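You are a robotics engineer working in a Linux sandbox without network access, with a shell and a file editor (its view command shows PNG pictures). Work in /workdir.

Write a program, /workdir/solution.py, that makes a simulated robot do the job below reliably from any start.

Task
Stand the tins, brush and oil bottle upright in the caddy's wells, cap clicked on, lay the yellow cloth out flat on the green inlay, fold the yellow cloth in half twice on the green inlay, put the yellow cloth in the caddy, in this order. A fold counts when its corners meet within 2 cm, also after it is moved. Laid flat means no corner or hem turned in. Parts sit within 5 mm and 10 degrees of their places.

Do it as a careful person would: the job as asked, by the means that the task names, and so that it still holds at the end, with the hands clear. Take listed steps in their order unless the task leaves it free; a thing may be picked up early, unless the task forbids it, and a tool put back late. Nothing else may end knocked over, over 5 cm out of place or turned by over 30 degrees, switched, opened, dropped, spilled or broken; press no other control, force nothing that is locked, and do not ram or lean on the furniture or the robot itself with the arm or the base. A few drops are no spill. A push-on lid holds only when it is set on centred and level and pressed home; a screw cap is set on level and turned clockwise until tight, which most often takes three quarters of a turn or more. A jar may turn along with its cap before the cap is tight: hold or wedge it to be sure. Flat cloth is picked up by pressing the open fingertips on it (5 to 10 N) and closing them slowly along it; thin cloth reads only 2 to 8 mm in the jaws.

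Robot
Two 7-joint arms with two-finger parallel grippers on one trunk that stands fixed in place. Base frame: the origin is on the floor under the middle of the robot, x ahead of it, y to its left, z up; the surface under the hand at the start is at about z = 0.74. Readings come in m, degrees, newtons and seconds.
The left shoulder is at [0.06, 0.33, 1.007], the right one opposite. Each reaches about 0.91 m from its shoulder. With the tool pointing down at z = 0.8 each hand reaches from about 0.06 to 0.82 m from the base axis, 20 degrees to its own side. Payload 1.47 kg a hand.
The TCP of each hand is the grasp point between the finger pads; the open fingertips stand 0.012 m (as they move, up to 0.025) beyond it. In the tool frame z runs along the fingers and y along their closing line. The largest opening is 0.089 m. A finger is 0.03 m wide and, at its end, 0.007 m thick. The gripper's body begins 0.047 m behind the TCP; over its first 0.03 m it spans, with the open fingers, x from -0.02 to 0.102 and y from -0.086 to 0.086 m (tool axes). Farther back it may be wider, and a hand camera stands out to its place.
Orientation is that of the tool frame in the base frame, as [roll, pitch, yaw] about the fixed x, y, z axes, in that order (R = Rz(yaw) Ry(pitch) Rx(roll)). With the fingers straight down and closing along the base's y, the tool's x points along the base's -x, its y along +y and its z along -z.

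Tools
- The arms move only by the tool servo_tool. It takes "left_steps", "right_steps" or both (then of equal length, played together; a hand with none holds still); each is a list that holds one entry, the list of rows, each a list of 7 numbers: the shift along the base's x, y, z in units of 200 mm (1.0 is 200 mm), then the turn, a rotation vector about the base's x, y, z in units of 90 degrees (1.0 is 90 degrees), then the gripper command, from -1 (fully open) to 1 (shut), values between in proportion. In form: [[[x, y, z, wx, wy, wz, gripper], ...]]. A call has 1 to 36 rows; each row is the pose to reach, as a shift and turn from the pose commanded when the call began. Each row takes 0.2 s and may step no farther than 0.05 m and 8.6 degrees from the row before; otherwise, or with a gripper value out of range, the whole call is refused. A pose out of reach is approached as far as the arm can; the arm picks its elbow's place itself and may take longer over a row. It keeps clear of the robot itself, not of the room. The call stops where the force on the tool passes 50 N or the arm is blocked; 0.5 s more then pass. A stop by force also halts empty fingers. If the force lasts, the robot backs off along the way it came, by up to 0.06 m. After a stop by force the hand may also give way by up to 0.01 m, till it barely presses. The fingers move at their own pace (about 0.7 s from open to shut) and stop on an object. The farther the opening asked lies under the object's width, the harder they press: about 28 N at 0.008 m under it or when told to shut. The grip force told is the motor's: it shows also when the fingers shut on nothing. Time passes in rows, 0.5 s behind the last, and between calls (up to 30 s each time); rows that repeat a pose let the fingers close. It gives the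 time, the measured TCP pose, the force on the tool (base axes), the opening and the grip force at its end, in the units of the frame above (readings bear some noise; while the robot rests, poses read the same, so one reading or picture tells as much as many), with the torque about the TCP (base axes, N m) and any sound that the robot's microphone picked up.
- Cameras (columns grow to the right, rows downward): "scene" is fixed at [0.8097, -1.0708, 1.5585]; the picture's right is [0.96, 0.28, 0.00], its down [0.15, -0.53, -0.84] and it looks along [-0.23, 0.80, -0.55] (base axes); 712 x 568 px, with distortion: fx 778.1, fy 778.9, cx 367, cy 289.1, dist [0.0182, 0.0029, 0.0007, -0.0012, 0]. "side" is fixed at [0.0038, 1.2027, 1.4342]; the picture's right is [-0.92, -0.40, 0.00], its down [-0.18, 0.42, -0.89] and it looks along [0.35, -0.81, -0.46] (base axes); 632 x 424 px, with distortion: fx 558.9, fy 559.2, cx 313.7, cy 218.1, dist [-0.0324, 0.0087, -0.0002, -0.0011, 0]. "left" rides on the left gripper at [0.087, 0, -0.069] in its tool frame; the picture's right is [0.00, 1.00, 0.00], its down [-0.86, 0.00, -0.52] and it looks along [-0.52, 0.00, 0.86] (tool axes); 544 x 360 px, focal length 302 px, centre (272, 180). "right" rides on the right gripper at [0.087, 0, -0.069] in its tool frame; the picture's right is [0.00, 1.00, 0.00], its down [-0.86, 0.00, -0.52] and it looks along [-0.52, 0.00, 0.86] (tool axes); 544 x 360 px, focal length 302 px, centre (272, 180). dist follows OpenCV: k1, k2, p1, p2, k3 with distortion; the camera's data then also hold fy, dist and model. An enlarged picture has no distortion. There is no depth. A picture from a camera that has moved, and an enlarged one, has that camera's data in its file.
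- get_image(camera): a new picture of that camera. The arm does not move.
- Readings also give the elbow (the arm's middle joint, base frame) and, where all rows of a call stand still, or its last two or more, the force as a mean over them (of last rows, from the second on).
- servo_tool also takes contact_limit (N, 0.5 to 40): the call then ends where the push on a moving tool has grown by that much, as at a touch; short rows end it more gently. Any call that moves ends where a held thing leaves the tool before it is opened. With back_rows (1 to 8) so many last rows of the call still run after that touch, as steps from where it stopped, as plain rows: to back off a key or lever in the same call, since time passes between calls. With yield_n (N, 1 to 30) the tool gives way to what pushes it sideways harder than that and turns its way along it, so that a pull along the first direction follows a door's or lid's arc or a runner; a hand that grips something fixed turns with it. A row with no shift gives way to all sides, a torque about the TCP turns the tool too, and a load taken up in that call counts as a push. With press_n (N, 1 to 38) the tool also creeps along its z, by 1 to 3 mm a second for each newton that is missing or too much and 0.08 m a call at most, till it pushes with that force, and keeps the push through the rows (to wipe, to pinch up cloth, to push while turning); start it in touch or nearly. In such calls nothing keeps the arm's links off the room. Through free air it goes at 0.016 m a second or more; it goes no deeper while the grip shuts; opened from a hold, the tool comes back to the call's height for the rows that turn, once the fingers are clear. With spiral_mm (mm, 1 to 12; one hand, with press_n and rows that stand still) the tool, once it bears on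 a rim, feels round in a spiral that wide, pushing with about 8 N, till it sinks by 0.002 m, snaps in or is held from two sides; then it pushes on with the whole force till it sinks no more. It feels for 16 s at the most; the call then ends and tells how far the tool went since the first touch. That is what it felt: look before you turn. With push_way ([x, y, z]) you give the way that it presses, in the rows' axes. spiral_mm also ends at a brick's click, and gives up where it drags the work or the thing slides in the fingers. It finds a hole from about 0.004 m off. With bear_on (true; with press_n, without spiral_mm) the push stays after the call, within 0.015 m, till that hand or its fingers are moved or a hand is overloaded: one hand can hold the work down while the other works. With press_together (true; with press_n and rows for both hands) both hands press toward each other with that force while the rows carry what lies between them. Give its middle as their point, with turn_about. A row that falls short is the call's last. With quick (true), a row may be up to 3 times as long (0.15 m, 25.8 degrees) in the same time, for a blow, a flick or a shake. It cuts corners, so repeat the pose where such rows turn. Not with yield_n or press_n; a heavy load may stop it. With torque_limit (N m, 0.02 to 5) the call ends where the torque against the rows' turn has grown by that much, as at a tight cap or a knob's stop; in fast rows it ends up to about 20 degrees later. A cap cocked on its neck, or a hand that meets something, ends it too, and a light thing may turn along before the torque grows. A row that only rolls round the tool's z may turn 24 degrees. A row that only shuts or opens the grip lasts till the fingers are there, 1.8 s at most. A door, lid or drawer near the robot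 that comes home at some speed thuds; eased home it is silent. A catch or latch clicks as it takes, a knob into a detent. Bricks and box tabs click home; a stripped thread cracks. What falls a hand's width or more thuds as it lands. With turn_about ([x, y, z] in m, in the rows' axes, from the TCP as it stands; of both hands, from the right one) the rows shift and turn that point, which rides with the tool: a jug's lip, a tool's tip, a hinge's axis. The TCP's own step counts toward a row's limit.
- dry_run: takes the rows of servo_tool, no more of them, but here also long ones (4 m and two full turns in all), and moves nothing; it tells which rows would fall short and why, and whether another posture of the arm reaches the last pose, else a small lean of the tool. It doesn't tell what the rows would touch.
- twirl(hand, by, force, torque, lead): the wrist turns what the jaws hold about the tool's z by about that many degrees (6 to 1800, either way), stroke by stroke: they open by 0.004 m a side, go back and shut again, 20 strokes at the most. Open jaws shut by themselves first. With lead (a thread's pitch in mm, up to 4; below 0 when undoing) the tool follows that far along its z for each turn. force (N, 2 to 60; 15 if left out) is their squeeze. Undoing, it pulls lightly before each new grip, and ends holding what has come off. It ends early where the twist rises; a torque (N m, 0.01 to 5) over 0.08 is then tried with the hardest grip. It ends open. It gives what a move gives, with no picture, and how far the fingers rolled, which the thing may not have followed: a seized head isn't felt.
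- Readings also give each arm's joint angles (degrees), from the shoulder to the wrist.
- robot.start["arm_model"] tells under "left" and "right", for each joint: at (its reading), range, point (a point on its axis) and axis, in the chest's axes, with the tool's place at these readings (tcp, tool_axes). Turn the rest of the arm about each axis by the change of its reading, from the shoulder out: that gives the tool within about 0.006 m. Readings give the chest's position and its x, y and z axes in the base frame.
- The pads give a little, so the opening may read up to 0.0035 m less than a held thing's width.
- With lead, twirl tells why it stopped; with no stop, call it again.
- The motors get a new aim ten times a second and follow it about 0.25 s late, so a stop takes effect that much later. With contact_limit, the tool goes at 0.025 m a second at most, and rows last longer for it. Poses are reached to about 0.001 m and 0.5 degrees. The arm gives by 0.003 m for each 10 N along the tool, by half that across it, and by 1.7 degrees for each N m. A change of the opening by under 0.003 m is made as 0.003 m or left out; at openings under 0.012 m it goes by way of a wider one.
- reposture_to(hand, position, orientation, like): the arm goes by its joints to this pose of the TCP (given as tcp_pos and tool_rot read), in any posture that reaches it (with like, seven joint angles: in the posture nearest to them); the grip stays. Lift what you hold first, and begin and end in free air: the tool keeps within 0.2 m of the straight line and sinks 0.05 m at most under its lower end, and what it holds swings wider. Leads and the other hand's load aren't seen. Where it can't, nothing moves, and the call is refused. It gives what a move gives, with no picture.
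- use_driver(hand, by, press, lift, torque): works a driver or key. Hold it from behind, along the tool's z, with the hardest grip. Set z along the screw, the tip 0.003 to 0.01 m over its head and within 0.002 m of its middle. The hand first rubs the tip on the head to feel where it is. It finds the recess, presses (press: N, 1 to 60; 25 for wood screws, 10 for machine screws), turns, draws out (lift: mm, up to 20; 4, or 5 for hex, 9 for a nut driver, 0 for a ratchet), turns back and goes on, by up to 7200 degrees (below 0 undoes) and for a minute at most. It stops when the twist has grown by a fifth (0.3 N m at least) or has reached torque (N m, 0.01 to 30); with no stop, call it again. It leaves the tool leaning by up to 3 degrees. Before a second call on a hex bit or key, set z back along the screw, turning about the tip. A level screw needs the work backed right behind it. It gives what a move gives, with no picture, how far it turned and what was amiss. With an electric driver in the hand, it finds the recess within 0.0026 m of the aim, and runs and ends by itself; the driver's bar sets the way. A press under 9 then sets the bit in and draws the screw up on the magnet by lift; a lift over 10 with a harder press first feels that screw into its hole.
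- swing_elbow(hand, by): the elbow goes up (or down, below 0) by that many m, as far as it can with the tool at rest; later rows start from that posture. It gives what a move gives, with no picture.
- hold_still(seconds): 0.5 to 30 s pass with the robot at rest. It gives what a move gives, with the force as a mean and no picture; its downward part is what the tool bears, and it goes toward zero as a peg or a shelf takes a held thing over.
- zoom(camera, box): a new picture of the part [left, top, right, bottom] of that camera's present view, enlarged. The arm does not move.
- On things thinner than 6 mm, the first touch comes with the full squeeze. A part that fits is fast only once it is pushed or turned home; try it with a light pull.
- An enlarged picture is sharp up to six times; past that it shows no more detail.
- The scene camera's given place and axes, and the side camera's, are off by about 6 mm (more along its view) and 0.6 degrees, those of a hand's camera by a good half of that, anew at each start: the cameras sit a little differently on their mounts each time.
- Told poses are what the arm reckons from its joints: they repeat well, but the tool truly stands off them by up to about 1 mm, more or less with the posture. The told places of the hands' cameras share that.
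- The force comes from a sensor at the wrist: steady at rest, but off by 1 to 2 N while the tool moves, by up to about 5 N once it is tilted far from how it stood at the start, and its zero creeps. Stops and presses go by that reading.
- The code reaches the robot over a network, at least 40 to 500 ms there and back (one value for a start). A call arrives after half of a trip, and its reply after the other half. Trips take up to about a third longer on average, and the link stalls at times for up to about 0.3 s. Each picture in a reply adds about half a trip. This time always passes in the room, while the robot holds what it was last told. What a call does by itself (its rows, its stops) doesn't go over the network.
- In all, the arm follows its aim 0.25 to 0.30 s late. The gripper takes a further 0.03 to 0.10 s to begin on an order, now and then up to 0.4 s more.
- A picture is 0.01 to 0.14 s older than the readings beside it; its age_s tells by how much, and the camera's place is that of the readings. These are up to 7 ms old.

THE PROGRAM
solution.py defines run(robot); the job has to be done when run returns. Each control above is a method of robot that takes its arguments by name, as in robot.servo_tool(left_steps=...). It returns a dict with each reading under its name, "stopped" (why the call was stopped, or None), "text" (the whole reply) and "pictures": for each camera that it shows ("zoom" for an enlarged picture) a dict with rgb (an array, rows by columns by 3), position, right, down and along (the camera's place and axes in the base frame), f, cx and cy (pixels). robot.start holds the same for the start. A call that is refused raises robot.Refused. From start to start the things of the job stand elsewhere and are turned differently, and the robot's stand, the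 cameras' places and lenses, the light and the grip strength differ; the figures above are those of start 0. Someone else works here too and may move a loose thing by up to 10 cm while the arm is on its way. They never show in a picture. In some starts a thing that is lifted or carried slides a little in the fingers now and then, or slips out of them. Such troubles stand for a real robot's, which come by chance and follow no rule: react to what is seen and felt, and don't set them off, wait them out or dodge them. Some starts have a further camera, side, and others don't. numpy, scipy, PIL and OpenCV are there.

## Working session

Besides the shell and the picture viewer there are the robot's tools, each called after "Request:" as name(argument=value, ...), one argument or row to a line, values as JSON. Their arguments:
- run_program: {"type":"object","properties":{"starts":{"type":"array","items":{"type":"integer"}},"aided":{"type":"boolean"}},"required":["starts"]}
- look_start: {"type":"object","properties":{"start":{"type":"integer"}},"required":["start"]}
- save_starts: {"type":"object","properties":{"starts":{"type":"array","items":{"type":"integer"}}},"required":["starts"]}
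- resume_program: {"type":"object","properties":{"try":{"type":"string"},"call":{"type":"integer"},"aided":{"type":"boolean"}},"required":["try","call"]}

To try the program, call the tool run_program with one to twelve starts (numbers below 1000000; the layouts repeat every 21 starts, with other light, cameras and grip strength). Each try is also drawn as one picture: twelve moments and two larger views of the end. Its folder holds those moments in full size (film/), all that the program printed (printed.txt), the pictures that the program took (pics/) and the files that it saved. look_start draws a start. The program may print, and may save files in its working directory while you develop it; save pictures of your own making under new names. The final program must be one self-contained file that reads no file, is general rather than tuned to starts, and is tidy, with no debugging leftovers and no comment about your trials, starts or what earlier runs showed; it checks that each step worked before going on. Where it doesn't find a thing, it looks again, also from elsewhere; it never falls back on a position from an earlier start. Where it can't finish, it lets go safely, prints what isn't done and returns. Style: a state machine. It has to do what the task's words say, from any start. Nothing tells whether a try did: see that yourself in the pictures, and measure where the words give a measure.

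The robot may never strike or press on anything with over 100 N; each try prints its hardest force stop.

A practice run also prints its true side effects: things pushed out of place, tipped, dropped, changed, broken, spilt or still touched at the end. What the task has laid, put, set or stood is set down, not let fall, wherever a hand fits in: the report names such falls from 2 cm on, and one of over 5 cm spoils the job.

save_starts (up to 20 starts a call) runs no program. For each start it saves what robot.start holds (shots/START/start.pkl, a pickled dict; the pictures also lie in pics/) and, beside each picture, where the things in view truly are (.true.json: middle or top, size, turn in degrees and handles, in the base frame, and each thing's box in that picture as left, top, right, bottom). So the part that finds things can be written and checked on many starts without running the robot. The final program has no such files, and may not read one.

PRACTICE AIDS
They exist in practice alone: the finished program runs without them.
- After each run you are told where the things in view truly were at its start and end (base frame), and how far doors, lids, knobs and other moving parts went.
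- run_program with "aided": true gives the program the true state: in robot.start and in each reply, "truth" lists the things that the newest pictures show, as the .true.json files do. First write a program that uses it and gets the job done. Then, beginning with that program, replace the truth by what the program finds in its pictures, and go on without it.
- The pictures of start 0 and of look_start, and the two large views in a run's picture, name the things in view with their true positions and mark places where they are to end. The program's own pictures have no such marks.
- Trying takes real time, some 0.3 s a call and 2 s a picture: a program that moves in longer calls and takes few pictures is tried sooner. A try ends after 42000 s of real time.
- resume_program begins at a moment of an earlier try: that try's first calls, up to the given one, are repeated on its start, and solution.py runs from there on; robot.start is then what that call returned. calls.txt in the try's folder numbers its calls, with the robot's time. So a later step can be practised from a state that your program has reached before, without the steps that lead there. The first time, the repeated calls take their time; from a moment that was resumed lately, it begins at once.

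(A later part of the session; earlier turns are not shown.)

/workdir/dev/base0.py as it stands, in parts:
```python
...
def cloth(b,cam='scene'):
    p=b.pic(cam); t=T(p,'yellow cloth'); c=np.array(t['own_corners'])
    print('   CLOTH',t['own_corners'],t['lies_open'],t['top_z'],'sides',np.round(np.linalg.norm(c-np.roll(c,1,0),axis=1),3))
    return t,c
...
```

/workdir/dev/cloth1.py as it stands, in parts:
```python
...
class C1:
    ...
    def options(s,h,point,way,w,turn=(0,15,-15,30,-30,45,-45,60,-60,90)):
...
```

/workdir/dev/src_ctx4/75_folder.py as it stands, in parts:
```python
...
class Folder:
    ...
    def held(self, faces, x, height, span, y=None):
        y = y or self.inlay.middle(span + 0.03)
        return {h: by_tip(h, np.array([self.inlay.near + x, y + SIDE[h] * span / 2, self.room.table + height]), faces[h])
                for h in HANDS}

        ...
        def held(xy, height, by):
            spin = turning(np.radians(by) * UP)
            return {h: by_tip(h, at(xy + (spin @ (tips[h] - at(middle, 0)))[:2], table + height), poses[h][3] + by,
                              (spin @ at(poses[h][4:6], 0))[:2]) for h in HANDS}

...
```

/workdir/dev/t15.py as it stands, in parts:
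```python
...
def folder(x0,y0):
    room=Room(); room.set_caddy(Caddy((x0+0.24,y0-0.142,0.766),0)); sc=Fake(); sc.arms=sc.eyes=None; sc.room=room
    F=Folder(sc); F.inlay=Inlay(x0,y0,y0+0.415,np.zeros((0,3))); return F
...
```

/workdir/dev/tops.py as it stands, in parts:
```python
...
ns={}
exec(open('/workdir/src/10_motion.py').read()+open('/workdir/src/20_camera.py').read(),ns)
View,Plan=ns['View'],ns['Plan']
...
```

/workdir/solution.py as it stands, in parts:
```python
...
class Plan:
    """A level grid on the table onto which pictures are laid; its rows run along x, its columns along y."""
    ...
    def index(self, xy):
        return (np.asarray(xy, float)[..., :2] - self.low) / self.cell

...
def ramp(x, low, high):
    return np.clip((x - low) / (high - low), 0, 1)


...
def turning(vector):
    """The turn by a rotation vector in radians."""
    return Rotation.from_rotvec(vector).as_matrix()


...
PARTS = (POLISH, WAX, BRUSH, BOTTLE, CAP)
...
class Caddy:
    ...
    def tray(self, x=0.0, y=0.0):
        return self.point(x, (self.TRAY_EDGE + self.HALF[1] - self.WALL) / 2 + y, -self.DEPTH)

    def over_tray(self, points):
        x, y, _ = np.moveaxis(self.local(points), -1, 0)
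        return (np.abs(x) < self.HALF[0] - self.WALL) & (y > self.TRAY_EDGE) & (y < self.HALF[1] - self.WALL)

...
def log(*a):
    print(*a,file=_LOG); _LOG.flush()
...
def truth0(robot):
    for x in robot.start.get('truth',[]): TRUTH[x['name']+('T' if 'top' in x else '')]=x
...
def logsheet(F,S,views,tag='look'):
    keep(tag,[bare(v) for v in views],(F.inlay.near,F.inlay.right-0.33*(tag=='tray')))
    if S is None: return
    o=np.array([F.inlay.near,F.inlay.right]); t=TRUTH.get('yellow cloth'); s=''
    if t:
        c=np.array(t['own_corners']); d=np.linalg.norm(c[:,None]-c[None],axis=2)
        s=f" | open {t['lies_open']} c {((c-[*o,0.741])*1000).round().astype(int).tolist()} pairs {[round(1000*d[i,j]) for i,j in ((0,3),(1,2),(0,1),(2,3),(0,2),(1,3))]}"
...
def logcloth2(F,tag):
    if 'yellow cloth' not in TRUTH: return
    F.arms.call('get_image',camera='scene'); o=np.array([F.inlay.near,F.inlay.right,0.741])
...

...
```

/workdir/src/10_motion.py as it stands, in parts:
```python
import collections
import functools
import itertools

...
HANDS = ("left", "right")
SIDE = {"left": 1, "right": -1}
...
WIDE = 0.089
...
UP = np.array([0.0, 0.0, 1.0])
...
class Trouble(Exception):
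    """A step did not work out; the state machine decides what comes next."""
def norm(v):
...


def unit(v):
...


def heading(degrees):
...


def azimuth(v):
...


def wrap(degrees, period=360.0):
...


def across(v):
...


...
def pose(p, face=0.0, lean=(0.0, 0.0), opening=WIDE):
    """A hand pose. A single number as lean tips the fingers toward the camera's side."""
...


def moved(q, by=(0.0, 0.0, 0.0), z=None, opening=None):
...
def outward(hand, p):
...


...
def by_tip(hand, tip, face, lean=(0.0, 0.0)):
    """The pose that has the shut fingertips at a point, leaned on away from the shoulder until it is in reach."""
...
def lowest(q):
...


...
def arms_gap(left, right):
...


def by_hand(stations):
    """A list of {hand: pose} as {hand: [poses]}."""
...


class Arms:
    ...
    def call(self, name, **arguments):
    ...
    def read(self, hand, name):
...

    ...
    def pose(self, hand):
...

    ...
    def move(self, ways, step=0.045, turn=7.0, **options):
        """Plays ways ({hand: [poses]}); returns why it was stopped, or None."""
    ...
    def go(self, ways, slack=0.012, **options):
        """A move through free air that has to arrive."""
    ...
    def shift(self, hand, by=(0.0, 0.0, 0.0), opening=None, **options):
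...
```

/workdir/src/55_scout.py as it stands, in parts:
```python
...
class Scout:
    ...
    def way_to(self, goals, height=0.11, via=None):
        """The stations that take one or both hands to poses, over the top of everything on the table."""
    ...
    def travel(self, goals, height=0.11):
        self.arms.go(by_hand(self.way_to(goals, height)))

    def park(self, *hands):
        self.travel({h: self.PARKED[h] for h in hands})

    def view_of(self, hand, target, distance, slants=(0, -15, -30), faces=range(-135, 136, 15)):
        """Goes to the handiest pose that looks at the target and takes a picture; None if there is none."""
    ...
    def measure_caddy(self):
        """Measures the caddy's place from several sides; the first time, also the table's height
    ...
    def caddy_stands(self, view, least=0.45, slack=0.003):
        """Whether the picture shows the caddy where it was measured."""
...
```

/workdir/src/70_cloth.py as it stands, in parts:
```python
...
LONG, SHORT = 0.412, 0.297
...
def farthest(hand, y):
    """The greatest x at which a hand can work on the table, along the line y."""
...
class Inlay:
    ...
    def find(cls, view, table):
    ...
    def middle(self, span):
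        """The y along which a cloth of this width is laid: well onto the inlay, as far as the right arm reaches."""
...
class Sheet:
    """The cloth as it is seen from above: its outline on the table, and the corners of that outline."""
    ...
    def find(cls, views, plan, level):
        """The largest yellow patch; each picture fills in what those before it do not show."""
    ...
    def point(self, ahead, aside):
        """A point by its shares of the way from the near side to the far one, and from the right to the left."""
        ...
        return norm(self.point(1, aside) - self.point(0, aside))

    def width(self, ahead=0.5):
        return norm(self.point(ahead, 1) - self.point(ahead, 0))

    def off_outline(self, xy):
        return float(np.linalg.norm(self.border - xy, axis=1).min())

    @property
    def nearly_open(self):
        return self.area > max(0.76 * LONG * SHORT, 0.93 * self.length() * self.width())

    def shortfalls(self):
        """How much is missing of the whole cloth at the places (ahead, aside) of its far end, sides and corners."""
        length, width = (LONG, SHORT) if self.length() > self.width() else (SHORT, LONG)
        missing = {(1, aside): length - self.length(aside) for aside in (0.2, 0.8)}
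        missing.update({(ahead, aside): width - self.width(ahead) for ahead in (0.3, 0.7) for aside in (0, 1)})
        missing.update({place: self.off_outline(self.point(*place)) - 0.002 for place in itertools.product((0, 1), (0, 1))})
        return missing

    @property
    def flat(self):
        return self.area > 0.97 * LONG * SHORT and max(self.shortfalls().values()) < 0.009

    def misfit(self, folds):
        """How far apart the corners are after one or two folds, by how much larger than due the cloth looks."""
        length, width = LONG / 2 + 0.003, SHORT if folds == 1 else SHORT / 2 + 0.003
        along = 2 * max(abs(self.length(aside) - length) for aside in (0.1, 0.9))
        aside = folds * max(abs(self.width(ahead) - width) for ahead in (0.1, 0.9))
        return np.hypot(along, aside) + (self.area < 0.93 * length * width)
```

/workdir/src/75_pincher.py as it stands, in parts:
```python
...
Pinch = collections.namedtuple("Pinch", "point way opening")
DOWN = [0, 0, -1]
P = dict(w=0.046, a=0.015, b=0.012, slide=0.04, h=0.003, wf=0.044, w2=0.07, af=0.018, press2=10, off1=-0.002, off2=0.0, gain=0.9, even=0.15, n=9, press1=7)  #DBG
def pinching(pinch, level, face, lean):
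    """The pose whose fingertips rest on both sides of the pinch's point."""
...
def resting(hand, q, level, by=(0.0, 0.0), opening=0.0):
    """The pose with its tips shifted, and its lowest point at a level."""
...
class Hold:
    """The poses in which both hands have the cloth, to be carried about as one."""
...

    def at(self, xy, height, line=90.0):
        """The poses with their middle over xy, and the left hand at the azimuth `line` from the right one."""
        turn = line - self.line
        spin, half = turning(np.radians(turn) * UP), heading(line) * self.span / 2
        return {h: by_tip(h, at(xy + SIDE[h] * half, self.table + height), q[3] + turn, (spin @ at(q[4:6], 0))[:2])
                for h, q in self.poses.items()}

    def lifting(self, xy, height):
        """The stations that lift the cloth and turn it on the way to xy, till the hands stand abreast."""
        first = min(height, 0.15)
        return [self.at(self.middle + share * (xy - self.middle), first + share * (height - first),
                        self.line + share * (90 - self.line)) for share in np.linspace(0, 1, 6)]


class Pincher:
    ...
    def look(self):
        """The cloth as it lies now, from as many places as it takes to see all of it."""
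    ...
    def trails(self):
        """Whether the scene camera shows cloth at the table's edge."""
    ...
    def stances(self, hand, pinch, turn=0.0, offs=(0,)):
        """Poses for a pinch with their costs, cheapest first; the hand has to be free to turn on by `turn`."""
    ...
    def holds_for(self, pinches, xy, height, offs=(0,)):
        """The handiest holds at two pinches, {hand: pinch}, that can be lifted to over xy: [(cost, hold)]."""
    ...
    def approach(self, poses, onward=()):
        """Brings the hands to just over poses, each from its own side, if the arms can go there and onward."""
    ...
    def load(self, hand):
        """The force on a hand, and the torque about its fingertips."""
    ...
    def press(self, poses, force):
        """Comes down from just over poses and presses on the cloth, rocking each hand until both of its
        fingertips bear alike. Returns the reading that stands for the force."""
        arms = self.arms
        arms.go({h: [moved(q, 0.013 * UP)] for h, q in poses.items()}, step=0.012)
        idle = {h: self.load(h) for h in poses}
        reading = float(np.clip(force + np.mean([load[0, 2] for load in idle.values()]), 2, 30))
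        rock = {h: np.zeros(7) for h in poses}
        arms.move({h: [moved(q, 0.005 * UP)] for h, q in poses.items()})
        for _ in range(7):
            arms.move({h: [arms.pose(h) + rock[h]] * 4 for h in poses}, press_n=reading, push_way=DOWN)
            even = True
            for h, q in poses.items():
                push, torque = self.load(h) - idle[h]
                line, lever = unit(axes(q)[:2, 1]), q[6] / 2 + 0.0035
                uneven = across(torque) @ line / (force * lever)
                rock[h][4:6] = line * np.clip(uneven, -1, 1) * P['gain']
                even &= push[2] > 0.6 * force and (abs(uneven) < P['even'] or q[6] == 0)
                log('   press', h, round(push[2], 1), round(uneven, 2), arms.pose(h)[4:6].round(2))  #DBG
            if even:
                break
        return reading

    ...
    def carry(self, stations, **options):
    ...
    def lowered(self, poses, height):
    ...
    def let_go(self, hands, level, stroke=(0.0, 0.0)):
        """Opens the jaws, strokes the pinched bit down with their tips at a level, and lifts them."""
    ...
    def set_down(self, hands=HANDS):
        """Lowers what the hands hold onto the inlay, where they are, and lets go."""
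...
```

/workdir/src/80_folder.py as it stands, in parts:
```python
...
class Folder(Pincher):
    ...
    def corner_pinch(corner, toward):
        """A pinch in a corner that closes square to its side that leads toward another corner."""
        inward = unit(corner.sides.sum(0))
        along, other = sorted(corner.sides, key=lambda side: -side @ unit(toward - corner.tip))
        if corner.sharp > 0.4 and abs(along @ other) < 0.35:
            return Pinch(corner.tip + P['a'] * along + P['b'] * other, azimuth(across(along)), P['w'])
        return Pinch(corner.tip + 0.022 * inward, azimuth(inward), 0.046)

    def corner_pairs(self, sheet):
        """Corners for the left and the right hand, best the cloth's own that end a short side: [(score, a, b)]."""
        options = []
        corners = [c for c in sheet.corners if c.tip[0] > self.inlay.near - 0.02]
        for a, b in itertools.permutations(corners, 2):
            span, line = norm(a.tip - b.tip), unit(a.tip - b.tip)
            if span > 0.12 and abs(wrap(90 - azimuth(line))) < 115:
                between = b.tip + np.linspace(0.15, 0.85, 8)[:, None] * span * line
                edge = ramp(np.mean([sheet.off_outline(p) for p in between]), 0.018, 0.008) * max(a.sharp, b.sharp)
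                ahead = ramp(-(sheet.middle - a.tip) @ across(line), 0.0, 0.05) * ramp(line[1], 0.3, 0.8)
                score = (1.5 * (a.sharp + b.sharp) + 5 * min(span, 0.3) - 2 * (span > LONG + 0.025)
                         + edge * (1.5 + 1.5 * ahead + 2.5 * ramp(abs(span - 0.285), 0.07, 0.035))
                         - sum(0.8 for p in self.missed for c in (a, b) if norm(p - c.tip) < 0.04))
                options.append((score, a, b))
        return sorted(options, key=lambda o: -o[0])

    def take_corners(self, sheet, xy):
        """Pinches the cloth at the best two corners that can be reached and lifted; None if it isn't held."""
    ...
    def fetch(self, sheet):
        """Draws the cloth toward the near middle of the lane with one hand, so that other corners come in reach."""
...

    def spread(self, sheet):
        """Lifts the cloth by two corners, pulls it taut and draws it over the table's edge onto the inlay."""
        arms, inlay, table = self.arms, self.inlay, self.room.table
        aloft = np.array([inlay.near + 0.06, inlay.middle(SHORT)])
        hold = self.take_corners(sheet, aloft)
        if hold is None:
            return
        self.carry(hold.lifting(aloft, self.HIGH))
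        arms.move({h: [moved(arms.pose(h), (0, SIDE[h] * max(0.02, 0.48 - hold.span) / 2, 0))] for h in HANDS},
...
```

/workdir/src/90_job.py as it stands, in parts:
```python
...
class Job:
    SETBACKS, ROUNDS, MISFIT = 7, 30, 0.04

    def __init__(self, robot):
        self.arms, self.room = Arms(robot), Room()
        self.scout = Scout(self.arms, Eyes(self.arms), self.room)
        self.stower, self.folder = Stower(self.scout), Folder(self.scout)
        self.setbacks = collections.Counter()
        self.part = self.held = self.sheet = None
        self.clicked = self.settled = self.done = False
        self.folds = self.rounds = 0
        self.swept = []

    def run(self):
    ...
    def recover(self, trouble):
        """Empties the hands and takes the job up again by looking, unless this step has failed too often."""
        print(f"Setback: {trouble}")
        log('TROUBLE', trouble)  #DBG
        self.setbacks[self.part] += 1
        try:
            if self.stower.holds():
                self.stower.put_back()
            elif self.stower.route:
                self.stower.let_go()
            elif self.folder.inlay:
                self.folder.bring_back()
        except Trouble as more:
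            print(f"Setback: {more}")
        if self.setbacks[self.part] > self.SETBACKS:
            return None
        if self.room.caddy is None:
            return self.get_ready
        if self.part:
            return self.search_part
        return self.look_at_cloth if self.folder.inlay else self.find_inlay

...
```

```bash
cd /workdir; python dev/lg.py '047*'; grep -E "^#" runs/047_start9/log.txt | cut -c1-190 | tail -22; sed -n 1,200p src/50_room.py
```

```text
047_start9 {s:9,do:s}
  k0 0.270 L[211,213]W[156,154] [146,155,4] [[-3,0,3],[0,-6,-4],[1,1,-2],[3,4,4]] MAX 13
#1 servo_tool t=337.8 real1  n1 L[0.4387, 0.0513, 1.1167][0, 31, 0] F[-0.4, 0.3, 0.0] w0.0888 g0.1 n1 R[0.3595, -0.3797, 1.08][0, 0, 0] F[0.0, 0.4, -0.6] w0.0888 g0.0
#2 servo_tool t=338.8 real1  n1 L[0.4374, 0.0508, 1.1159][0, 31, 0] F[-0.4, 0.2, 0.1] w0.0888 g0.0
#3 get_image t=None real0 {'camera': 'left'}
#4 zoom t=None real1 {'camera': 'left', 'box': [209, 47, 450, 207]}
#5 servo_tool t=343.4 real3  n9 L[0.3612, 0.3792, 1.08][0, 0, 0] F[-0.2, 0.2, 0.1] w0.0888 g0.0


# ----------------------------------------------------------------------------
# The caddy, and where everything stands
# ----------------------------------------------------------------------------

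class Caddy:
    """Its own axes start in the middle of its top: x runs along the wells, y from them across the tray."""

    HALF = np.array([0.125, 0.1325])
    HEIGHT, DEPTH, WALL = 0.026, 0.021, 0.005
    TRAY_EDGE, WELL_ROW = -0.0625, -0.0975
    WELLS = {POLISH: (-0.089, 0.0255), WAX: (-0.02, 0.021), BOTTLE: (0.042, 0.0169), BRUSH: (0.098, 0.0079)}

    def __init__(self, top, yaw):
        self.top, self.yaw = np.array(top, float), yaw
        self.frame = turning(np.radians(yaw) * UP)

    def point(self, x, y, z=0.0):
        return self.top + self.frame @ [x, y, z]

    def local(self, points):
        return (points - self.top) @ self.frame

    def well(self, shape):
        """The middle of the floor of the shape's well."""
        return self.point(self.WELLS[shape][0], self.WELL_ROW, -self.DEPTH)

    def tray(self, x=0.0, y=0.0):
        return self.point(x, (self.TRAY_EDGE + self.HALF[1] - self.WALL) / 2 + y, -self.DEPTH)

    def over_tray(self, points):
        x, y, _ = np.moveaxis(self.local(points), -1, 0)
        return (np.abs(x) < self.HALF[0] - self.WALL) & (y > self.TRAY_EDGE) & (y < self.HALF[1] - self.WALL)

    def distance(self, points):
        (a, b), w, p = self.HALF, self.WALL, self.local(points)
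        boxes = np.array([(-a, -b, 0, a, self.TRAY_EDGE), (-a, -b, 0, w - a, b), (a - w, -b, 0, a, b),
                          (-a, b - w, 0, a, b), (-a, -b, -self.DEPTH, a, b)])
        p = p[..., None, :]
        excess = np.concatenate([np.maximum(boxes[:, :2] - p[..., :2], p[..., :2] - boxes[:, 3:]),
                                 p[..., 2:] - boxes[:, 2:3]], -1)
        return beyond(excess).min(-1)

    def edges(self, filled=()):
        a, b = self.HALF
        found = [ring((x, self.WELL_ROW, 0), r, 36) for shape, (x, r) in self.WELLS.items() if shape not in filled]
        found += [line((s * a, 0.006 - b, 0), (s * a, b - 0.006, 0), 30) for s in (-1, 1)]
        found += [line((0.01 - a, y, 0), (a - 0.01, y, 0), 30) for y in (-b, self.TRAY_EDGE, b)]
        return np.vstack([f[0] for f in found]), np.vstack([f[1] for f in found])

    def fit(self, views, slide, filled=(), spread=None):
        """The caddy that suits the pictures' edges, and how well. A spread for the caddy's shift and turn
        that goes on with one for the camera's shift and turn also gives the camera's mounting error."""
        points, tangents = self.edges(filled)

        def carry(x, view, p):
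            if len(x) > 4:
                view.correct(x[4:])
            return self.top + x[:3] + p @ (turning(x[3] * UP) @ self.frame).T

        x, share = fit_edges(views, lambda *_: (points, tangents @ self.frame.T), carry,
                             spread or (slide, slide, 0.0002, 4 * slide), slide)
        return Caddy(self.top + x[:3], self.yaw + np.degrees(x[3])), share, x[4:]

    @classmethod
    def find(cls, view, table, filled=()):
        """The caddy, if the picture shows most of it."""
        plan = Plan((0.15, -0.85), (1.15, 0.45), 0.003)
        teal = view.sample(view.colours["teal"], plan.points(table + cls.HEIGHT)) > 0.5
        for piece in pieces(opened(closed(teal, 3), 2), 1000)[:2]:
            middle, size, angle = cv2.minAreaRect(outline(piece).astype(np.float32))
            if np.abs(np.sort(size) * plan.cell - 2 * cls.HALF).max() < 0.03:
                top = at(plan.place(middle), table + cls.HEIGHT)
                fits = [cls(top, wrap(angle + 90 * k)).fit([view], 0.012, filled) for k in range(4)]
                caddy, share, _ = max(fits, key=lambda fit: fit[1])
                if share > 0.45:
                    return caddy
        return None


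class Room:
    """What is known of the table: its height, the caddy and the places of the parts."""

    def __init__(self):
        self.table = 0.74
        self.caddy = None
        self.places = {}
        self.stowed = []

    def goal(self, shape):
        if shape is CAP:
            return self.goal(BOTTLE)[0] + UP * (CAP_SEAT - BOTTLE.length / 2 + CAP.length / 2), UP
        return self.caddy.well(shape) + UP * shape.length / 2, UP

    def set_caddy(self, caddy):
        self.caddy = caddy
        self.places.update({shape: self.goal(shape) for shape in self.stowed})

    def clearance(self, centres, radii=0.0, without=None):
        """From spheres to the nearest thing, leaving out the part named."""
        distances = [centres[..., 2] - self.table, self.caddy.distance(centres)]
        distances += [shape.distance(place, centres) for shape, place in self.places.items() if shape is not without]
        return float((np.min(distances, axis=0) - radii).min())

    def resting(self, shape, xy, axis):
        """The centres that the shape has when it rests over the points xy."""
        centres = np.concatenate([xy, np.full((len(xy), 1), self.table)], 1)
        caddy = self.caddy
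        inside = (np.abs(caddy.local(centres)[:, :2]) < caddy.HALF).all(1)
        sunk = caddy.over_tray(centres)
        for owner, (_, radius) in caddy.WELLS.items():
            if standing(axis) and radius > shape.hold.width / 2:
                sunk |= np.linalg.norm(xy - caddy.well(owner)[:2], axis=1) < radius - shape.radius + 0.005
        centres[:, 2] += inside * caddy.HEIGHT - sunk * caddy.DEPTH + shape.half_height(axis)
        return centres

    def seeds(self, shape, views):
        """Patches of the shape's colours and of about its size: (view, pixel, height along the shape)."""
        points, _, areas, colours = shape.skin
        keys = sorted(set(colours) & {"red", "cream", "yellow", "blue", "black"})
        for view, colour, least in itertools.product(views, keys, (0.4, 0.9)):
            _, _, stats, middles = cv2.connectedComponentsWithStats((view.colours[colour] > least).astype(np.uint8))
            band = colours == colour
            spots = view.on_level(middles, self.table + 0.02)
            size = stats[:, cv2.CC_STAT_AREA] * (np.linalg.norm(spots - view.position, axis=1) / view.focal[0]) ** 2
            ratio = np.abs(np.log(size / (0.12 * areas[band].sum()) + 1e-9))
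            near = (np.abs(spots[:, :2] - [0.62, -0.1]) < [0.42, 0.6]).all(1)
            for k in [k for k in np.argsort(ratio) if ratio[k] < 1.7 and near[k]][:5]:
                yield view, middles[k], np.average(points[band, 2], weights=areas[band])

    def search(self, shape, views):
        """Places where the shape may rest, by the pictures' colours: [(likeness, place)], best first."""
        grid = np.stack(np.meshgrid(*[np.linspace(-1, 1, 7)] * 2), -1).reshape(-1, 2)

        def best_near(xy, axis, span):
            centres = self.resting(shape, xy + span * grid, axis)
            seeing = [view for view in views if view.sees(centres).mean() > 0.7]
            scores = sum((shape.likeness(view, centres, axis) for view in seeing), np.zeros(len(grid)))
            return scores.max() / (len(seeing) + 0.3 * (len(views) > 1) + 1e-9), (centres[np.argmax(scores)], axis)

        found, tried = [], collections.defaultdict(list)
        for (view, pixel, height), axis in itertools.product(self.seeds(shape, views), shape.resting_axes()):
            spot = view.on_level(pixel, self.table + shape.half_height(axis) + height * axis[2]) - height * axis
            if all(norm(spot - other) > 0.005 for other in tried[tuple(axis)]):
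                tried[tuple(axis)].append(spot)
                found.append(best_near(spot[:2], axis, 0.01))
        found = [best_near(centre[:2], axis, 0.003) for _, (centre, axis) in sorted(found, key=lambda f: -f[0])[:16]]
        return sorted(found, key=lambda f: -f[0])
```

```bash
cd /workdir; grep -h -o "joint [0-9] at its end\|would meet[a-z' ]*\|out of reach[a-z' ]*" runs/028_*/log.txt | sort | uniq -c; grep -c "joint 1" runs/028_*/log.txt; grep -h "joint 1" runs/028_*/log.txt | head -5 | cut -c1-420; python - <<'E'
import pickle,glob,numpy as np
for k in range(0,8):
    s=pickle.load(open(f'/workdir/shots/{k}/start.pkl','rb'))
    print(k,s['left_joint angles'],s['right_joint angles'])
for h in ('left','right'):
    print([(j['range'],np.round(j['axis'],2).tolist()) for j in s['arm_model'][h]['joints']] if 'joints' in s['arm_model'][h] else s['arm_model'][h])
E
cat dev/e9.py
```

```text
    657 joint 1 at its end
     11 out of reach
      4 would meet the other arm
      2 would meet the robot's body
runs/028_start12/log.txt:0
runs/028_start15/log.txt:653
runs/028_start19/log.txt:0
runs/028_start2/log.txt:4
runs/028_start3/log.txt:0
runs/028_start9/log.txt:0
#90 servo_tool t=192.4 real2  n23 L[0.7843, 0.2866, 0.875][82, 6, -1] F[-0.5, -0.7, -0.9] w0.0199 g0.1 n23 R[0.7788, -0.0456, 0.8749][96, 17, 7] F[0.2, 0.1, 0.2] w0.0204 g0.1 | right hand out of reach, approached as far as the arm can: row 2 (row 2: joint 1 at its end (1 is at the shoulder); short by 0.004 m and 0.0 degrees)
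#96 dry_run t=None real1 right hand would fall short: row 10, 11, 12, 13, 14 (row 10: joint 1 at its end (1 is at the shoulder); short by 0.037 m and 7.0 degrees; another posture of the arm reaches the last pose)
#97 dry_run t=None real1 right hand would fall short: row 10, 11, 12, 13, 14 (row 10: joint 1 at its end (1 is at the shoulder); short by 0.037 m and 0.0 degrees; another posture of the arm reaches the last pose)
#98 dry_run t=None real1 right hand would fall short: row 10, 11, 12, 13, 14 (row 10: joint 1 at its end (1 is at the shoulder); short by 0.036 m and 5.0 degrees; another posture of the arm reaches the last pose)
#99 dry_run t=None real1 right hand would fall short: row 10, 11, 12, 13, 14 (row 10: joint 1 at its end (1 is at the shoulder); short by 0.037 m and 0.0 degrees; another posture of the arm reaches the last pose)
0 [32.8, -9.9, 6.6, 111.9, 1.1, 78.1, -140.8] [100.5, -47.3, -67.4, 118.6, -42.8, 85.5, -133.8]
1 [98.3, -23.5, -73.0, 117.0, -23.7, 71.7, -145.3] [84.6, -24.5, -49.6, 114.8, -18.6, 82.0, -139.6]
2 [27.2, -6.5, 1.9, 109.6, 0.2, 76.9, -150.8] [73.3, -35.8, -64.1, 123.0, -32.7, 76.8, -157.4]
3 [33.9, -5.5, 8.2, 102.6, 0.7, 82.8, -137.9] [75.0, -41.4, -41.5, 122.4, -26.2, 91.0, -139.1]
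4 [41.2, -8.0, -11.8, 112.3, -1.7, 75.6, -150.3] [88.9, -34.6, -62.3, 121.3, -30.8, 78.3, -141.8]
5 [37.3, -11.5, 1.6, 112.1, 0.4, 79.3, -141.2] [-85.4, 32.9, 101.8, 114.7, -33.3, 75.5, -152.0]
6 [33.5, -12.0, 4.5, 110.1, 0.9, 81.9, -142.2] [72.7, -47.6, -39.0, 123.8, -28.0, 95.8, -139.1]
7 [3.9, 8.6, 25.2, 99.4, -3.8, 72.8, -149.9] [87.9, -48.1, -56.4, 126.9, -38.4, 85.9, -134.1]
{'at': [3.94, 8.57, 25.21, 99.43, -3.82, 72.82, -149.94], 'range': [[-175.0, 175.0], [-116.0, 118.0], [-175.0, 175.0], [-3.0, 181.0], [-175.0, 175.0], [-95.0, 178.0], [-175.0, 175.0]], 'point': [[0.06, 0.33, 0.0], [0.06, 0.33, 0.0], [0.1035, 0.327, 0.2897], [0.1489, 0.3015, 0.2827], [0.4545, 0.1307, 0.2555], [0.4545, 0.1307, 0.2555], [0.5204, 0.0927, 0.1585]], 'axis': [[0.0, 0.0, -1.0], [0.0687, 0.9976, 0.0], [-0.1486, 0.0102, -0.9888], [0.4824, 0.8737, -0.0635], [-0.8273, 0.4782, 0.295], [0.5005, 0.8658, 0.0002], [-0.0004, 0.0, 1.0]], 'slides': [False, False, False, False, False, False, False], 'tcp': [0.5204, 0.0927, 0.0087], 'tool_axes': [[-1.0, -0.0006, -0.0004], [-0.0006, 1.0, 0.0], [0.0004, 0.0, -1.0]]}
{'at': [87.88, -48.05, -56.41, 126.86, -38.4, 85.92, -134.13], 'range': [[-175.0, 175.0], [-116.0, 118.0], [-175.0, 175.0], [-3.0, 181.0], [-175.0, 175.0], [-95.0, 178.0], [-175.0, 175.0]], 'point': [[0.06, -0.33, 0.0], [0.06, -0.33, 0.0], [0.0519, -0.5478, 0.1959], [0.0964, -0.53, 0.2175], [0.3715, -0.3148, 0.2535], [0.3715, -0.3148, 0.2535], [0.4243, -0.2602, 0.1564]], 'axis': [[0.0, 0.0, 1.0], [-0.9993, 0.037, 0.0], [-0.0275, -0.7433, 0.6684], [-0.5324, 0.5769, 0.6195], [0.6934, 0.7169, -0.0717], [-0.7188, 0.6952, 0.0], [-0.0003, -0.0003, -1.0]], 'slides': [False, False, False, False, False, False, False], 'tcp': [0.4243, -0.2602, 0.0066], 'tool_axes': [[-1.0, -0.0014, 0.0003], [-0.0014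, 1.0, -0.0003], [-0.0003, -0.0003, -1.0]]}
import random
def skip_parts(J):
    A=J.arms; J.get_ready(); J.scout.eyes.look('scene')
    b=TRUTH['dusting brush']; q=pinching(Pinch(np.array(b['centre'][:2]),0,0.035),0.743,b['yaw'],0)
    J.scout.travel({'right':q}); A.move({'right':[moved(q,opening=0)]*3})
    q2=pose([J.room.caddy.top[0]+0.0,J.room.caddy.top[1]-0.165,q[2]+0.001],0,0,0)
    A.go({'right':[moved(q,(0,0,0.13),opening=0),moved(q2,(0,0,0.13)),q2,moved(q2,opening=0.025),moved(q2,(0,0,0.15),opening=0.025)]})
class Lab(Job):
    LIMIT=2400; cycles=1
    def get_ready(self):
        if self.room.caddy is None and not hasattr(self,'x'):
            self.x=1; skip_parts(Job0(self))
        return self.find_inlay
    def look_at_cloth(self):
        if _time.time()-_T0>self.LIMIT: print('time up'); return None
        return Job.look_at_cloth(self)
    def stow_cloth(self):
        if self.cycles: self.cycles-=1; self.folds=0; return self.spread_cloth
        return Job.stow_cloth(self)
class Job0:
    def __init__(self,J): self.arms,self.scout,self.room=J.arms,J.scout,J.room; self.get_ready=lambda:Job.get_ready(J)
def run(robot):
    truth0(robot); J=Lab(robot); J.run(); print('done',J.done,'rounds',J.rounds,int(_time.time()-_T0))
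```

```bash
cd /workdir; cp src/80_folder.py dev/old_folder2.py; python - <<'E'
import re
p='src/80_folder.py'; s=open(p).read()
# planner score
old=s[s.index("                score = (1.5 * (a.sharp + b.sharp)"):s.index("                options.append((score, a, b))")]
new='''                whole = max(4 * ramp(abs(span - SHORT + 0.002), 0.02, 0.01), 2.5 * ramp(abs(span - LONG), 0.02, 0.01),
                            1.5 * ramp(abs(span - 0.285), 0.07, 0.035))
                score = (1.5 * (a.sharp + b.sharp) + 5 * min(span, 0.3) - 2 * (span > LONG + 0.025) + edge * (1.5 + 0.7 * ahead + whole)
                         - sum(0.8 for p in self.missed for c in (a, b) if norm(p - c.tip) < 0.04))
'''
s=s.replace(old,new)
s=s.replace('"""Corners for the left and the right hand, best the cloth\'s own that end a short side: [(score, a, b)]."""','"""Corners for the left and the right hand, best the cloth\'s own that end a whole short side: [(score, a, b)]."""')
s=s.replace("corner.tip + P['a'] * along + P['b'] * other, azimuth(across(along)), P['w'])","corner.tip + 0.015 * along + 0.012 * other, azimuth(across(along)), 0.046)")
a=s.index("    def spread(self, sheet):")
s=s[:a]+'''    def drape(self, over, low, end, limit):
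        """Lowers the hanging cloth before the table's edge and draws it onto the inlay, as far as x = end
        or until nothing trails. `over` gives the hands' poses for an x and a height."""
        before, last = self.inlay.near - 0.06, min(self.inlay.near + LONG - 0.012, limit)
        end = min(end, last)
        self.carry([over(before, self.HIGH)] + [over(before, low)] * 3)
        self.carry([over(before + share * (end - before), height)
                    for share, height in ((0.35, 0.6 * low), (0.75, 0.045), (0.95, 0.025))], step=0.03)
        while end < last and self.trails():
            end = min(end + 0.06, last)
            self.carry([over(end - 0.015, 0.025)], step=0.02)
        down = self.lowered(over(end, 0.0), 0.004)
        self.carry([down], step=0.02)
        logcloth2(self, 'laid')  #DBG
        self.let_go(down, self.room.table + 0.003, (min(0.04, limit + 0.03 - end), 0))
        self.missed = []

    def spread(self, sheet):
        """Lifts the cloth by two corners, pulls it taut and lays it out."""
        arms, inlay = self.arms, self.inlay
        aloft = np.array([inlay.near + 0.06, inlay.middle(SHORT)])
        hold = self.take_corners(sheet, aloft)
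        if hold is None:
            return
        self.carry(hold.lifting(aloft, self.HIGH))
        arms.move({h: [moved(arms.pose(h), (0, SIDE[h] * max(0.02, 0.48 - hold.span) / 2, 0))] for h in HANDS},
                  step=0.02, contact_limit=3)
        hold = Hold({h: arms.pose(h) for h in HANDS}, self.room.table)
        log('   TAUT', round(hold.span, 4), arms.force('left'), arms.force('right'))  #DBG
        low, length = (0.3, LONG) if sheet.nearly_open and abs(hold.span - 0.265) < 0.035 else (0.16, 0.23)
        hold.span = min(hold.span - 0.005, inlay.left - inlay.right - 0.04)
        y = inlay.middle(hold.span + 0.03)
        self.carry([hold.at((aloft[0], y), self.HIGH)])
        self.drape(lambda x, height: hold.at((x, y), height), low, inlay.near + length,
                   min(farthest(h, y + SIDE[h] * hold.span / 2) for h in HANDS) - 0.025)

    def peel(self, hand, q):
        """Pinches lightly, anew if need be, until the jaws have the top layer alone; failing that, more layers."""
        for opening, force, thickest in ((0.03, 4, 0.003), (0.027, 4, 0.003), (0.034, 3, 0.003), (0.04, 7, 0.02)):
            if self.pinch({hand: moved(q, opening=opening)}, force, lift=0.012) and self.arms.width(hand) < thickest:
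                return True
            self.arms.shift(hand, opening=0.03)
        return False

    def shake_out(self, sheet):
        """Lifts the cloth by the top layer at one corner, so that its folds fall open, and lays it out."""
        inlay, table = self.inlay, self.room.table
        y = inlay.middle(SHORT)
        self.scout.park(*HANDS)
        for corner in sorted(sheet.corners, key=lambda c: c.tip @ (1, -1) + sum(norm(p - c.tip) < 0.04 for p in self.missed)):
            inward = unit(corner.sides.sum(0))
            pinch = Pinch(corner.tip + 0.038 * inward, azimuth(inward), 0.04)
            for hand in sorted(HANDS, key=lambda h: -SIDE[h] * y) * int(pinch.point[0] > inlay.near):
                for _, q in self.stances(hand, pinch, 0, self.OFFS)[:2]:
                    def over(x, height, y=y):
                        return {hand: by_tip(hand, at((x, y), table + height), q[3])}

                    lifting = [over(pinch.point[0], 0.2, pinch.point[1]), over(inlay.near + 0.06, self.HIGH)]
                    if self.approach({hand: q}, lifting):
                        self.missed.append(corner.tip)
                        if self.peel(hand, q):
                            self.carry(lifting)
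                            self.drape(over, 0.2, inlay.near + 0.29, farthest(hand, y) - 0.025)
                        return
        self.fetch(sheet)

    # Smoothing

    def draw(self, spots, ways, force):
        """Presses the shut fingertips on the cloth at spots and slides them by ways, both given by hand."""
        arms, table, ends = self.arms, self.room.table, {}
        for h in HANDS:
            out = outward(h, spots[h])
            ends[h] = resting(h, by_tip(h, at(spots[h] + ways[h], table), out + wrap(azimuth(ways[h]) - out, 180)), table)
        poses = {h: moved(ends[h], at(-ways[h], 0)) for h in HANDS}
        if self.approach(poses, [ends]):
            reading = self.press(poses, force)
            arms.move({h: [moved(arms.pose(h), at(ways[h], 0))] * 2 for h in HANDS},
                      step=max(0.002, norm(ways["left"]) / 10), press_n=reading, push_way=DOWN)
            arms.move({h: [moved(arms.pose(h), 0.04 * UP)] for h in HANDS})

    def settle(self, sheet):
        """Presses the two far corners down, and draws the cloth by them till all of it is on the inlay."""
        near, right, left = self.inlay.overhang(sheet.border)
        spots = {h: sheet.border[np.argmax(sheet.border @ (1, SIDE[h]))] - (0.011, 0.014 * SIDE[h]) for h in HANDS}
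        room_ahead = min(farthest(h, spot[1]) - spot[0] for h, spot in spots.items())
        by = np.array([min(0.07 if near > 0.018 else max(near + 0.006, 0.004), room_ahead + 0.006),
                       max(right + 0.004, 0) - max(left + 0.004, 0)])
        log('   SETTLE', by.round(4))  #DBG
        if by[0] > 0:
            self.draw(spots, {h: by for h in HANDS}, 6)

    def square(self, sheet):
        """Pulls the shorter diagonal of the flat cloth out, so that its corners stand square."""
        spots = {"left": sheet.point(0.94, 0.94), "right": sheet.point(0.06, 0.06)}
        if sheet.skew > 0:
            spots = {"left": sheet.point(0.06, 0.94), "right": sheet.point(0.94, 0.06)}
        pull = unit(spots["left"] - spots["right"]) * (0.0055 + abs(sheet.skew) / 1.1)
        log('   SQUARE', round(sheet.skew * 1000, 1))  #DBG
        self.draw(spots, {h: SIDE[h] * pull / 2 for h in HANDS}, 7)

    # Folding

    def take_line(self, left, right, opening, force, xy, height):
        """Pinches up the cloth at two points and lifts it to over xy, so that it hangs in halves
        from the line through them. None if it isn't held."""
        way = azimuth(across(left - right))
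        pinches = {"left": Pinch(left, way, opening), "right": Pinch(right, way, opening)}
        for _, hold in self.holds_for(pinches, xy, height):
            if self.approach(hold.poses, hold.lifting(xy, height)):
                log('   FOLD line', round(hold.line, 1), hold.middle.round(4), round(hold.span, 4))  #DBG
                if not self.pinch(hold.poses, force):
                    return self.set_down()
                logcloth2(self, 'pinched')  #DBG
                self.carry([hold.at(hold.middle, height, hold.line)] + hold.lifting(xy, height)[1:], step=0.025)
                return hold
        raise Trouble("the line to be folded along cannot be reached")

    def fold_first(self, sheet):
        """Folds the cloth across its length and draws it over the table's edge onto the inlay, the fold ahead."""
        near, y = self.inlay.near, self.inlay.middle(SHORT)
        left, right = (sheet.point(0, aside) + unit(sheet.point(1, aside) - sheet.point(0, aside))
                       * ((LONG + sheet.length(aside)) / 4 + 0.002) for aside in (1, 0))
        inset = 0.018 * unit(left - right)
        hold = self.take_line(left - inset, right + inset, 0.044, 7, np.array([near - 0.06, y]), 0.214)
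        if hold:
            self.carry([hold.at((near - 0.06, y), 0.124)] * 3, step=0.025)
            way = [hold.at((near + x, y), height) for x, height in ((0.037, 0.074), (0.164, 0.025), (0.214, 0.015))]
            self.carry(way + [self.lowered(way[-1], 0.008)], step=0.02)
            self.let_go(HANDS, self.room.table + 0.012, (0.02, 0))

    def fold_second(self, sheet):
        """Folds the cloth across its width, draws it onto the inlay and on round a bend toward the caddy."""
        near, y = self.inlay.near, self.inlay.right + 0.29
        far_end, near_end = sheet.point(1, 0.5), sheet.point(0, 0.5)
        line = unit(far_end - near_end)
        hold = self.take_line(far_end - 0.04 * line, near_end + 0.018 * line, 0.07, 10, np.array([near - 0.01, y]), 0.16)
        if hold:
            for height in (0.16, 0.05):
                self.carry([hold.at((near - 0.09, y), height, back=15)] * 2, step=0.025)
            self.carry([hold.at((near + x, y), height, back=15) for x, height in ((0.01, 0.036), (0.094, 0.025), (0.139, 0.02))], step=0.02)
            logcloth2(self, 'straight')  #DBG
            centre, bend = np.array([near + 0.075, y - 0.165]), []
            for line in range(90, 0, -10):
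                poses = hold.at(centre + 0.165 * heading(line) + 0.07 * heading(line - 90), 0.02, line, back=15)
                if bend and (norm(poses["left"][4:6]) > 26 or arms_gap(*poses.values()) < 0.012):
                    break
                bend, onward = bend + [poses], heading(line - 90)
            self.carry(bend + [self.lowered(bend[-1], 0.008)], step=0.02)
            logcloth2(self, 'laid')  #DBG
            self.let_go(HANDS, self.room.table + 0.006, 0.03 * onward)

    # Putting it away

    def view_tray(self):
        view = self.scout.view_of("right", self.room.caddy.tray(), 0.36)
        if view is None:
            raise Trouble("the right hand cannot look into the tray")
        return view

    def stow(self, sheet):
        """Takes the folded cloth by the middle of its last fold and draws it over the caddy's side into the tray."""
        caddy, table = self.room.caddy, self.room.table
        spine, way = sheet.spine
        turn = wrap(caddy.yaw + 90 - azimuth(way))
        for _, q in self.stances("right", Pinch(spine + 0.0125 * way, azimuth(way), 0.045), turn)[:6]:
            lean = (turning(np.radians(turn) * UP) @ at(q[4:6], 0))[:2]
            stations = [{"right": by_tip("right", at(caddy.point(0, y), table + height), q[3] + turn, lean)}
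                        for y, height in ((0.15, 0.06), (0.06, 0.07), (0.0, 0.06), (-0.025, 0.025), (-0.028, 0.016))]
            if self.approach({"right": q}, stations):
                if not self.pinch({"right": q}, 10, at(way * q[6] / 2, 0), 0.012):
                    return self.set_down(["right"])
                logcloth2(self, 'laid')  #DBG
                self.carry(stations, step=0.015)
                logcloth2(self, 'laid')  #DBG
                return self.let_go(["right"], caddy.tray()[2] + 0.01)
        raise Trouble("the folded cloth cannot be reached")

    def in_tray(self):
        """The cloth as it is seen in the caddy, if all of it lies in the tray."""
        caddy, view = self.room.caddy, self.view_tray()
        plan = Plan(caddy.top[:2] - 0.25, caddy.top[:2] + 0.3, 0.001)
        sheet = Sheet.find([view], plan, caddy.tray()[2] + 0.004)
        logsheet(self, sheet, [view], 'tray')  #DBG
        inner = sheet and sheet.middle + 0.95 * (sheet.border - sheet.middle)
        return sheet if sheet and sheet.whole and all(caddy.over_tray(at(p, 0)) for p in inner[::10]) else None
'''
open(p,'w').write(s)

p='src/75_pincher.py'; s=open(p).read()
s=re.sub(r"P = dict\(.*#DBG\n","",s)
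s=s.replace("P['gain']","0.9").replace("P['even']","0.15").replace("P['n']","9")
old=s[s.index("    def at(self, xy, height, line=90.0):"):s.index("    def lifting(")]
s=s.replace(old,'''    def at(self, xy, height, line=90.0, back=0.0):
        """The poses with their middle over xy, the left hand at the azimuth `line` from the right one,
        and the fingers leaned back toward the cloth that they draw."""
        turn = line - self.line
        spin, half = turning(np.radians(turn) * UP)[:2, :2], heading(line) * self.span / 2
        return {h: by_tip(h, at(xy + SIDE[h] * half, self.table + height), q[3] + turn, spin @ q[4:6] + back * heading(line + 90))
                for h, q in self.poses.items()}

''')
open(p,'w').write(s)

p='src/70_cloth.py'; s=open(p).read()
a=s.index("    def misfit(self, folds):")
s=s[:a]+'''    @property
    def skew(self):
        """How far the far side stands to the left of the near one."""
        return (self.point(1, 0.5) - self.point(0, 0.5)) @ unit(self.point(0.5, 1) - self.point(0.5, 0))

    @property
    def doubled(self):
        """Whether it lies in even layers, which a pinch at its border would take together."""
        return 0.88 * self.length() * self.width() < self.area < 0.62 * LONG * SHORT

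    @property
    def spine(self):
        """The middle of the twice folded cloth's long side that faces the caddy, and the way from it into the cloth."""
        ends = [(0.5, 0), (0.5, 1)] if self.length() > self.width() else [(1, 0.5), (0, 0.5)]
        return self.point(*ends[0]), unit(self.point(*ends[1]) - self.point(*ends[0]))

    def misfit(self, folds):
        """How far apart the corners are after one or two folds, by how much larger than due the cloth looks."""
        lengths, widths = ([side(share) for share in (0.1, 0.9)] for side in (self.length, self.width))
        if folds == 2 and lengths < widths:
            lengths, widths = widths, lengths
        length, width = LONG / 2 + 0.003, SHORT if folds == 1 else SHORT / 2 + 0.003
        along, aside = np.abs(np.subtract(lengths, length)).max(), np.abs(np.subtract(widths, width)).max()
        return np.hypot(2 * along, folds * aside) + (self.area < 0.93 * length * width)
'''
open(p,'w').write(s)

p='src/55_scout.py'; s=open(p).read()
s=s.replace('''        self.arms.go(by_hand(self.way_to(goals, height)))
''','''        self.arms.go(by_hand(self.way_to(goals, height)))
        for hand, q in goals.items():
            if q[6] == WIDE and lowest(q) > self.room.table + 0.25:
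                self.arms.unwind(hand)
''')
open(p,'w').write(s)
p='src/10_motion.py'; s=open(p).read()
s+='''
    def unwind(self, hand):
        """Takes a shoulder that has wound up toward the end of its travel back to a plain posture."""
        joints = self.read(hand, "joint angles")
        if np.abs(joints[[0, 2]]).max() > 135:
            log('   UNWIND', hand, joints)  #DBG
            like = [0.0, -15.0, 0.0, joints[3], 0.0, joints[5], joints[6]]
            with contextlib.suppress(Trouble):
                self.call("reposture_to", hand=hand, position=self.read(hand, "tcp_pos").tolist(),
                          orientation=self.read(hand, "tool_rot").tolist(), like=[float(angle) for angle in like])
            log('   UNWOUND', hand, self.read(hand, "joint angles"))  #DBG
'''
s=s.replace("import collections\n","import collections\nimport contextlib\n")
open(p,'w').write(s)

p='src/90_job.py'; s=open(p).read()
s=s.replace("    SETBACKS, ROUNDS, MISFIT = 7, 30, 0.04","    SETBACKS, ROUNDS = 9, 45\n    MISFIT = {1: 0.016, 2: 0.022}")
s=s.replace("""        self.clicked = self.settled = self.done = False
        self.folds = self.rounds = 0
        self.swept = []
""","""        self.clicked = self.settled = self.done = False
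        self.folds = self.rounds = self.pulls = 0
        self.areas = []
""")
a=s.index("    def look_at_cloth(self):")
s=s[:a]+'''    def look_at_cloth(self):
        """Checks the last step on the cloth, and goes back as far as is needed if it did not work."""
        sheet = self.sheet = self.folder.look()
        overhang = self.folder.inlay.overhang(sheet.border)
        while self.folds and sheet.misfit(self.folds) > self.MISFIT[self.folds]:
            self.folds -= 1
        if self.folds:
            return self.fold_cloth if self.folds == 1 else self.stow_cloth
        if not self.settled and (sheet.flat or overhang[0] > 0.018):
            return self.settle_cloth
        if sheet.flat and sheet.length() > sheet.width() and overhang.max() < 0.008:
            return self.square_cloth if abs(sheet.skew) > 0.002 and self.pulls < 3 else self.fold_cloth
        return self.spread_cloth if self.rounds < self.ROUNDS else self.finish

    def spread_cloth(self):
        """Lays the cloth out anew: by two corners, or by one where it lies doubled or gets no more open."""
        self.rounds, self.pulls, self.settled = self.rounds + 1, 0, False
        self.areas.append(self.sheet.area / (LONG * SHORT))
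        stuck = len(self.areas) > 3 and np.ptp(self.areas[-3:]) < 0.04 and not self.sheet.nearly_open
        if stuck or self.sheet.doubled or len(self.areas) > 10:
            self.areas = []
            self.folder.shake_out(self.sheet)
        else:
            self.folder.spread(self.sheet)
        return self.look_at_cloth

    def settle_cloth(self):
        self.settled = True
        self.folder.settle(self.sheet)
        return self.look_at_cloth

    def square_cloth(self):
        self.pulls += 1
        self.folder.square(self.sheet)
        return self.look_at_cloth

    def fold_cloth(self):
        self.folds, self.areas = self.folds + 1, []
        (self.folder.fold_first if self.folds == 1 else self.folder.fold_second)(self.sheet)
        return self.look_at_cloth

    def stow_cloth(self):
        self.scout.park("left")
        if not self.scout.caddy_stands(self.folder.view_tray()):
            self.scout.measure_caddy()
            return self.look_at_cloth
        self.folder.stow(self.sheet)
        return self.check_cloth

    def check_cloth(self):
        sheet = self.folder.in_tray()
        self.done = sheet is not None and sheet.misfit(2) < self.MISFIT[2]
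        return self.finish if self.done else self.look_at_cloth

    def finish(self):
        """Clears the hands and tells what is left undone."""
        with contextlib.suppress(Trouble):
            self.scout.park(*HANDS)
        undone = [f"the {shape.name} is not in its place" for shape in PARTS if shape not in self.room.stowed]
        undone += ["the cloth is not folded and in the caddy"] * (not self.done)
        print("Not done: " + "; ".join(undone) + "." if undone else "The job is done.")


def run(robot):
    truth0(robot)  #DBG
    Job(robot).run()
'''
s=s.replace("""        if self.setbacks[self.part] > self.SETBACKS:
            return None
""","""        if self.setbacks[self.part] > self.SETBACKS:
            return self.finish
        if self.setbacks[None] % 3 == 2:
            self.folds = 0
""")
open(p,'w').write(s)
E
cat > dev/e9.py <<'E'
import random
def skip_parts(J):
    A=J.arms; J.get_ready(); J.scout.eyes.look('scene')
    b=TRUTH['dusting brush']; q=pinching(Pinch(np.array(b['centre'][:2]),0,0.035),0.743,b['yaw'],0)
    J.scout.travel({'right':q}); A.move({'right':[moved(q,opening=0)]*3})
    q2=pose([J.room.caddy.top[0]+0.0,J.room.caddy.top[1]-0.165,q[2]+0.001],0,0,0)
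    A.go({'right':[moved(q,(0,0,0.13),opening=0),moved(q2,(0,0,0.13)),q2,moved(q2,opening=0.025),moved(q2,(0,0,0.15),opening=0.025)]})
class Lab(Job):
    LIMIT=4500
    def get_ready(self):
        if self.room.caddy is None and not hasattr(self,'x'):
            self.x=1; skip_parts(Job0(self))
        return self.find_inlay
    def look_at_cloth(self):
        if _time.time()-_T0>self.LIMIT: print('time up'); return None
        return Job.look_at_cloth(self)
    def finish(self): self.scout.park(*HANDS)
class Job0:
    def __init__(self,J): self.arms,self.scout,self.room=J.arms,J.scout,J.room; self.get_ready=lambda:Job.get_ready(J)
def run(robot):
    truth0(robot); J=Lab(robot); J.run(); print('done',J.done,'rounds',J.rounds,int(_time.time()-_T0))
E
grep -n "P\[" src/*.py; dev/mk.sh dev/e9.py; python -m pyflakes solution.py 2>/dev/null | head; python -c "import ast;ast.parse(open('solution.py').read())"; nproc
```

```text
2
```

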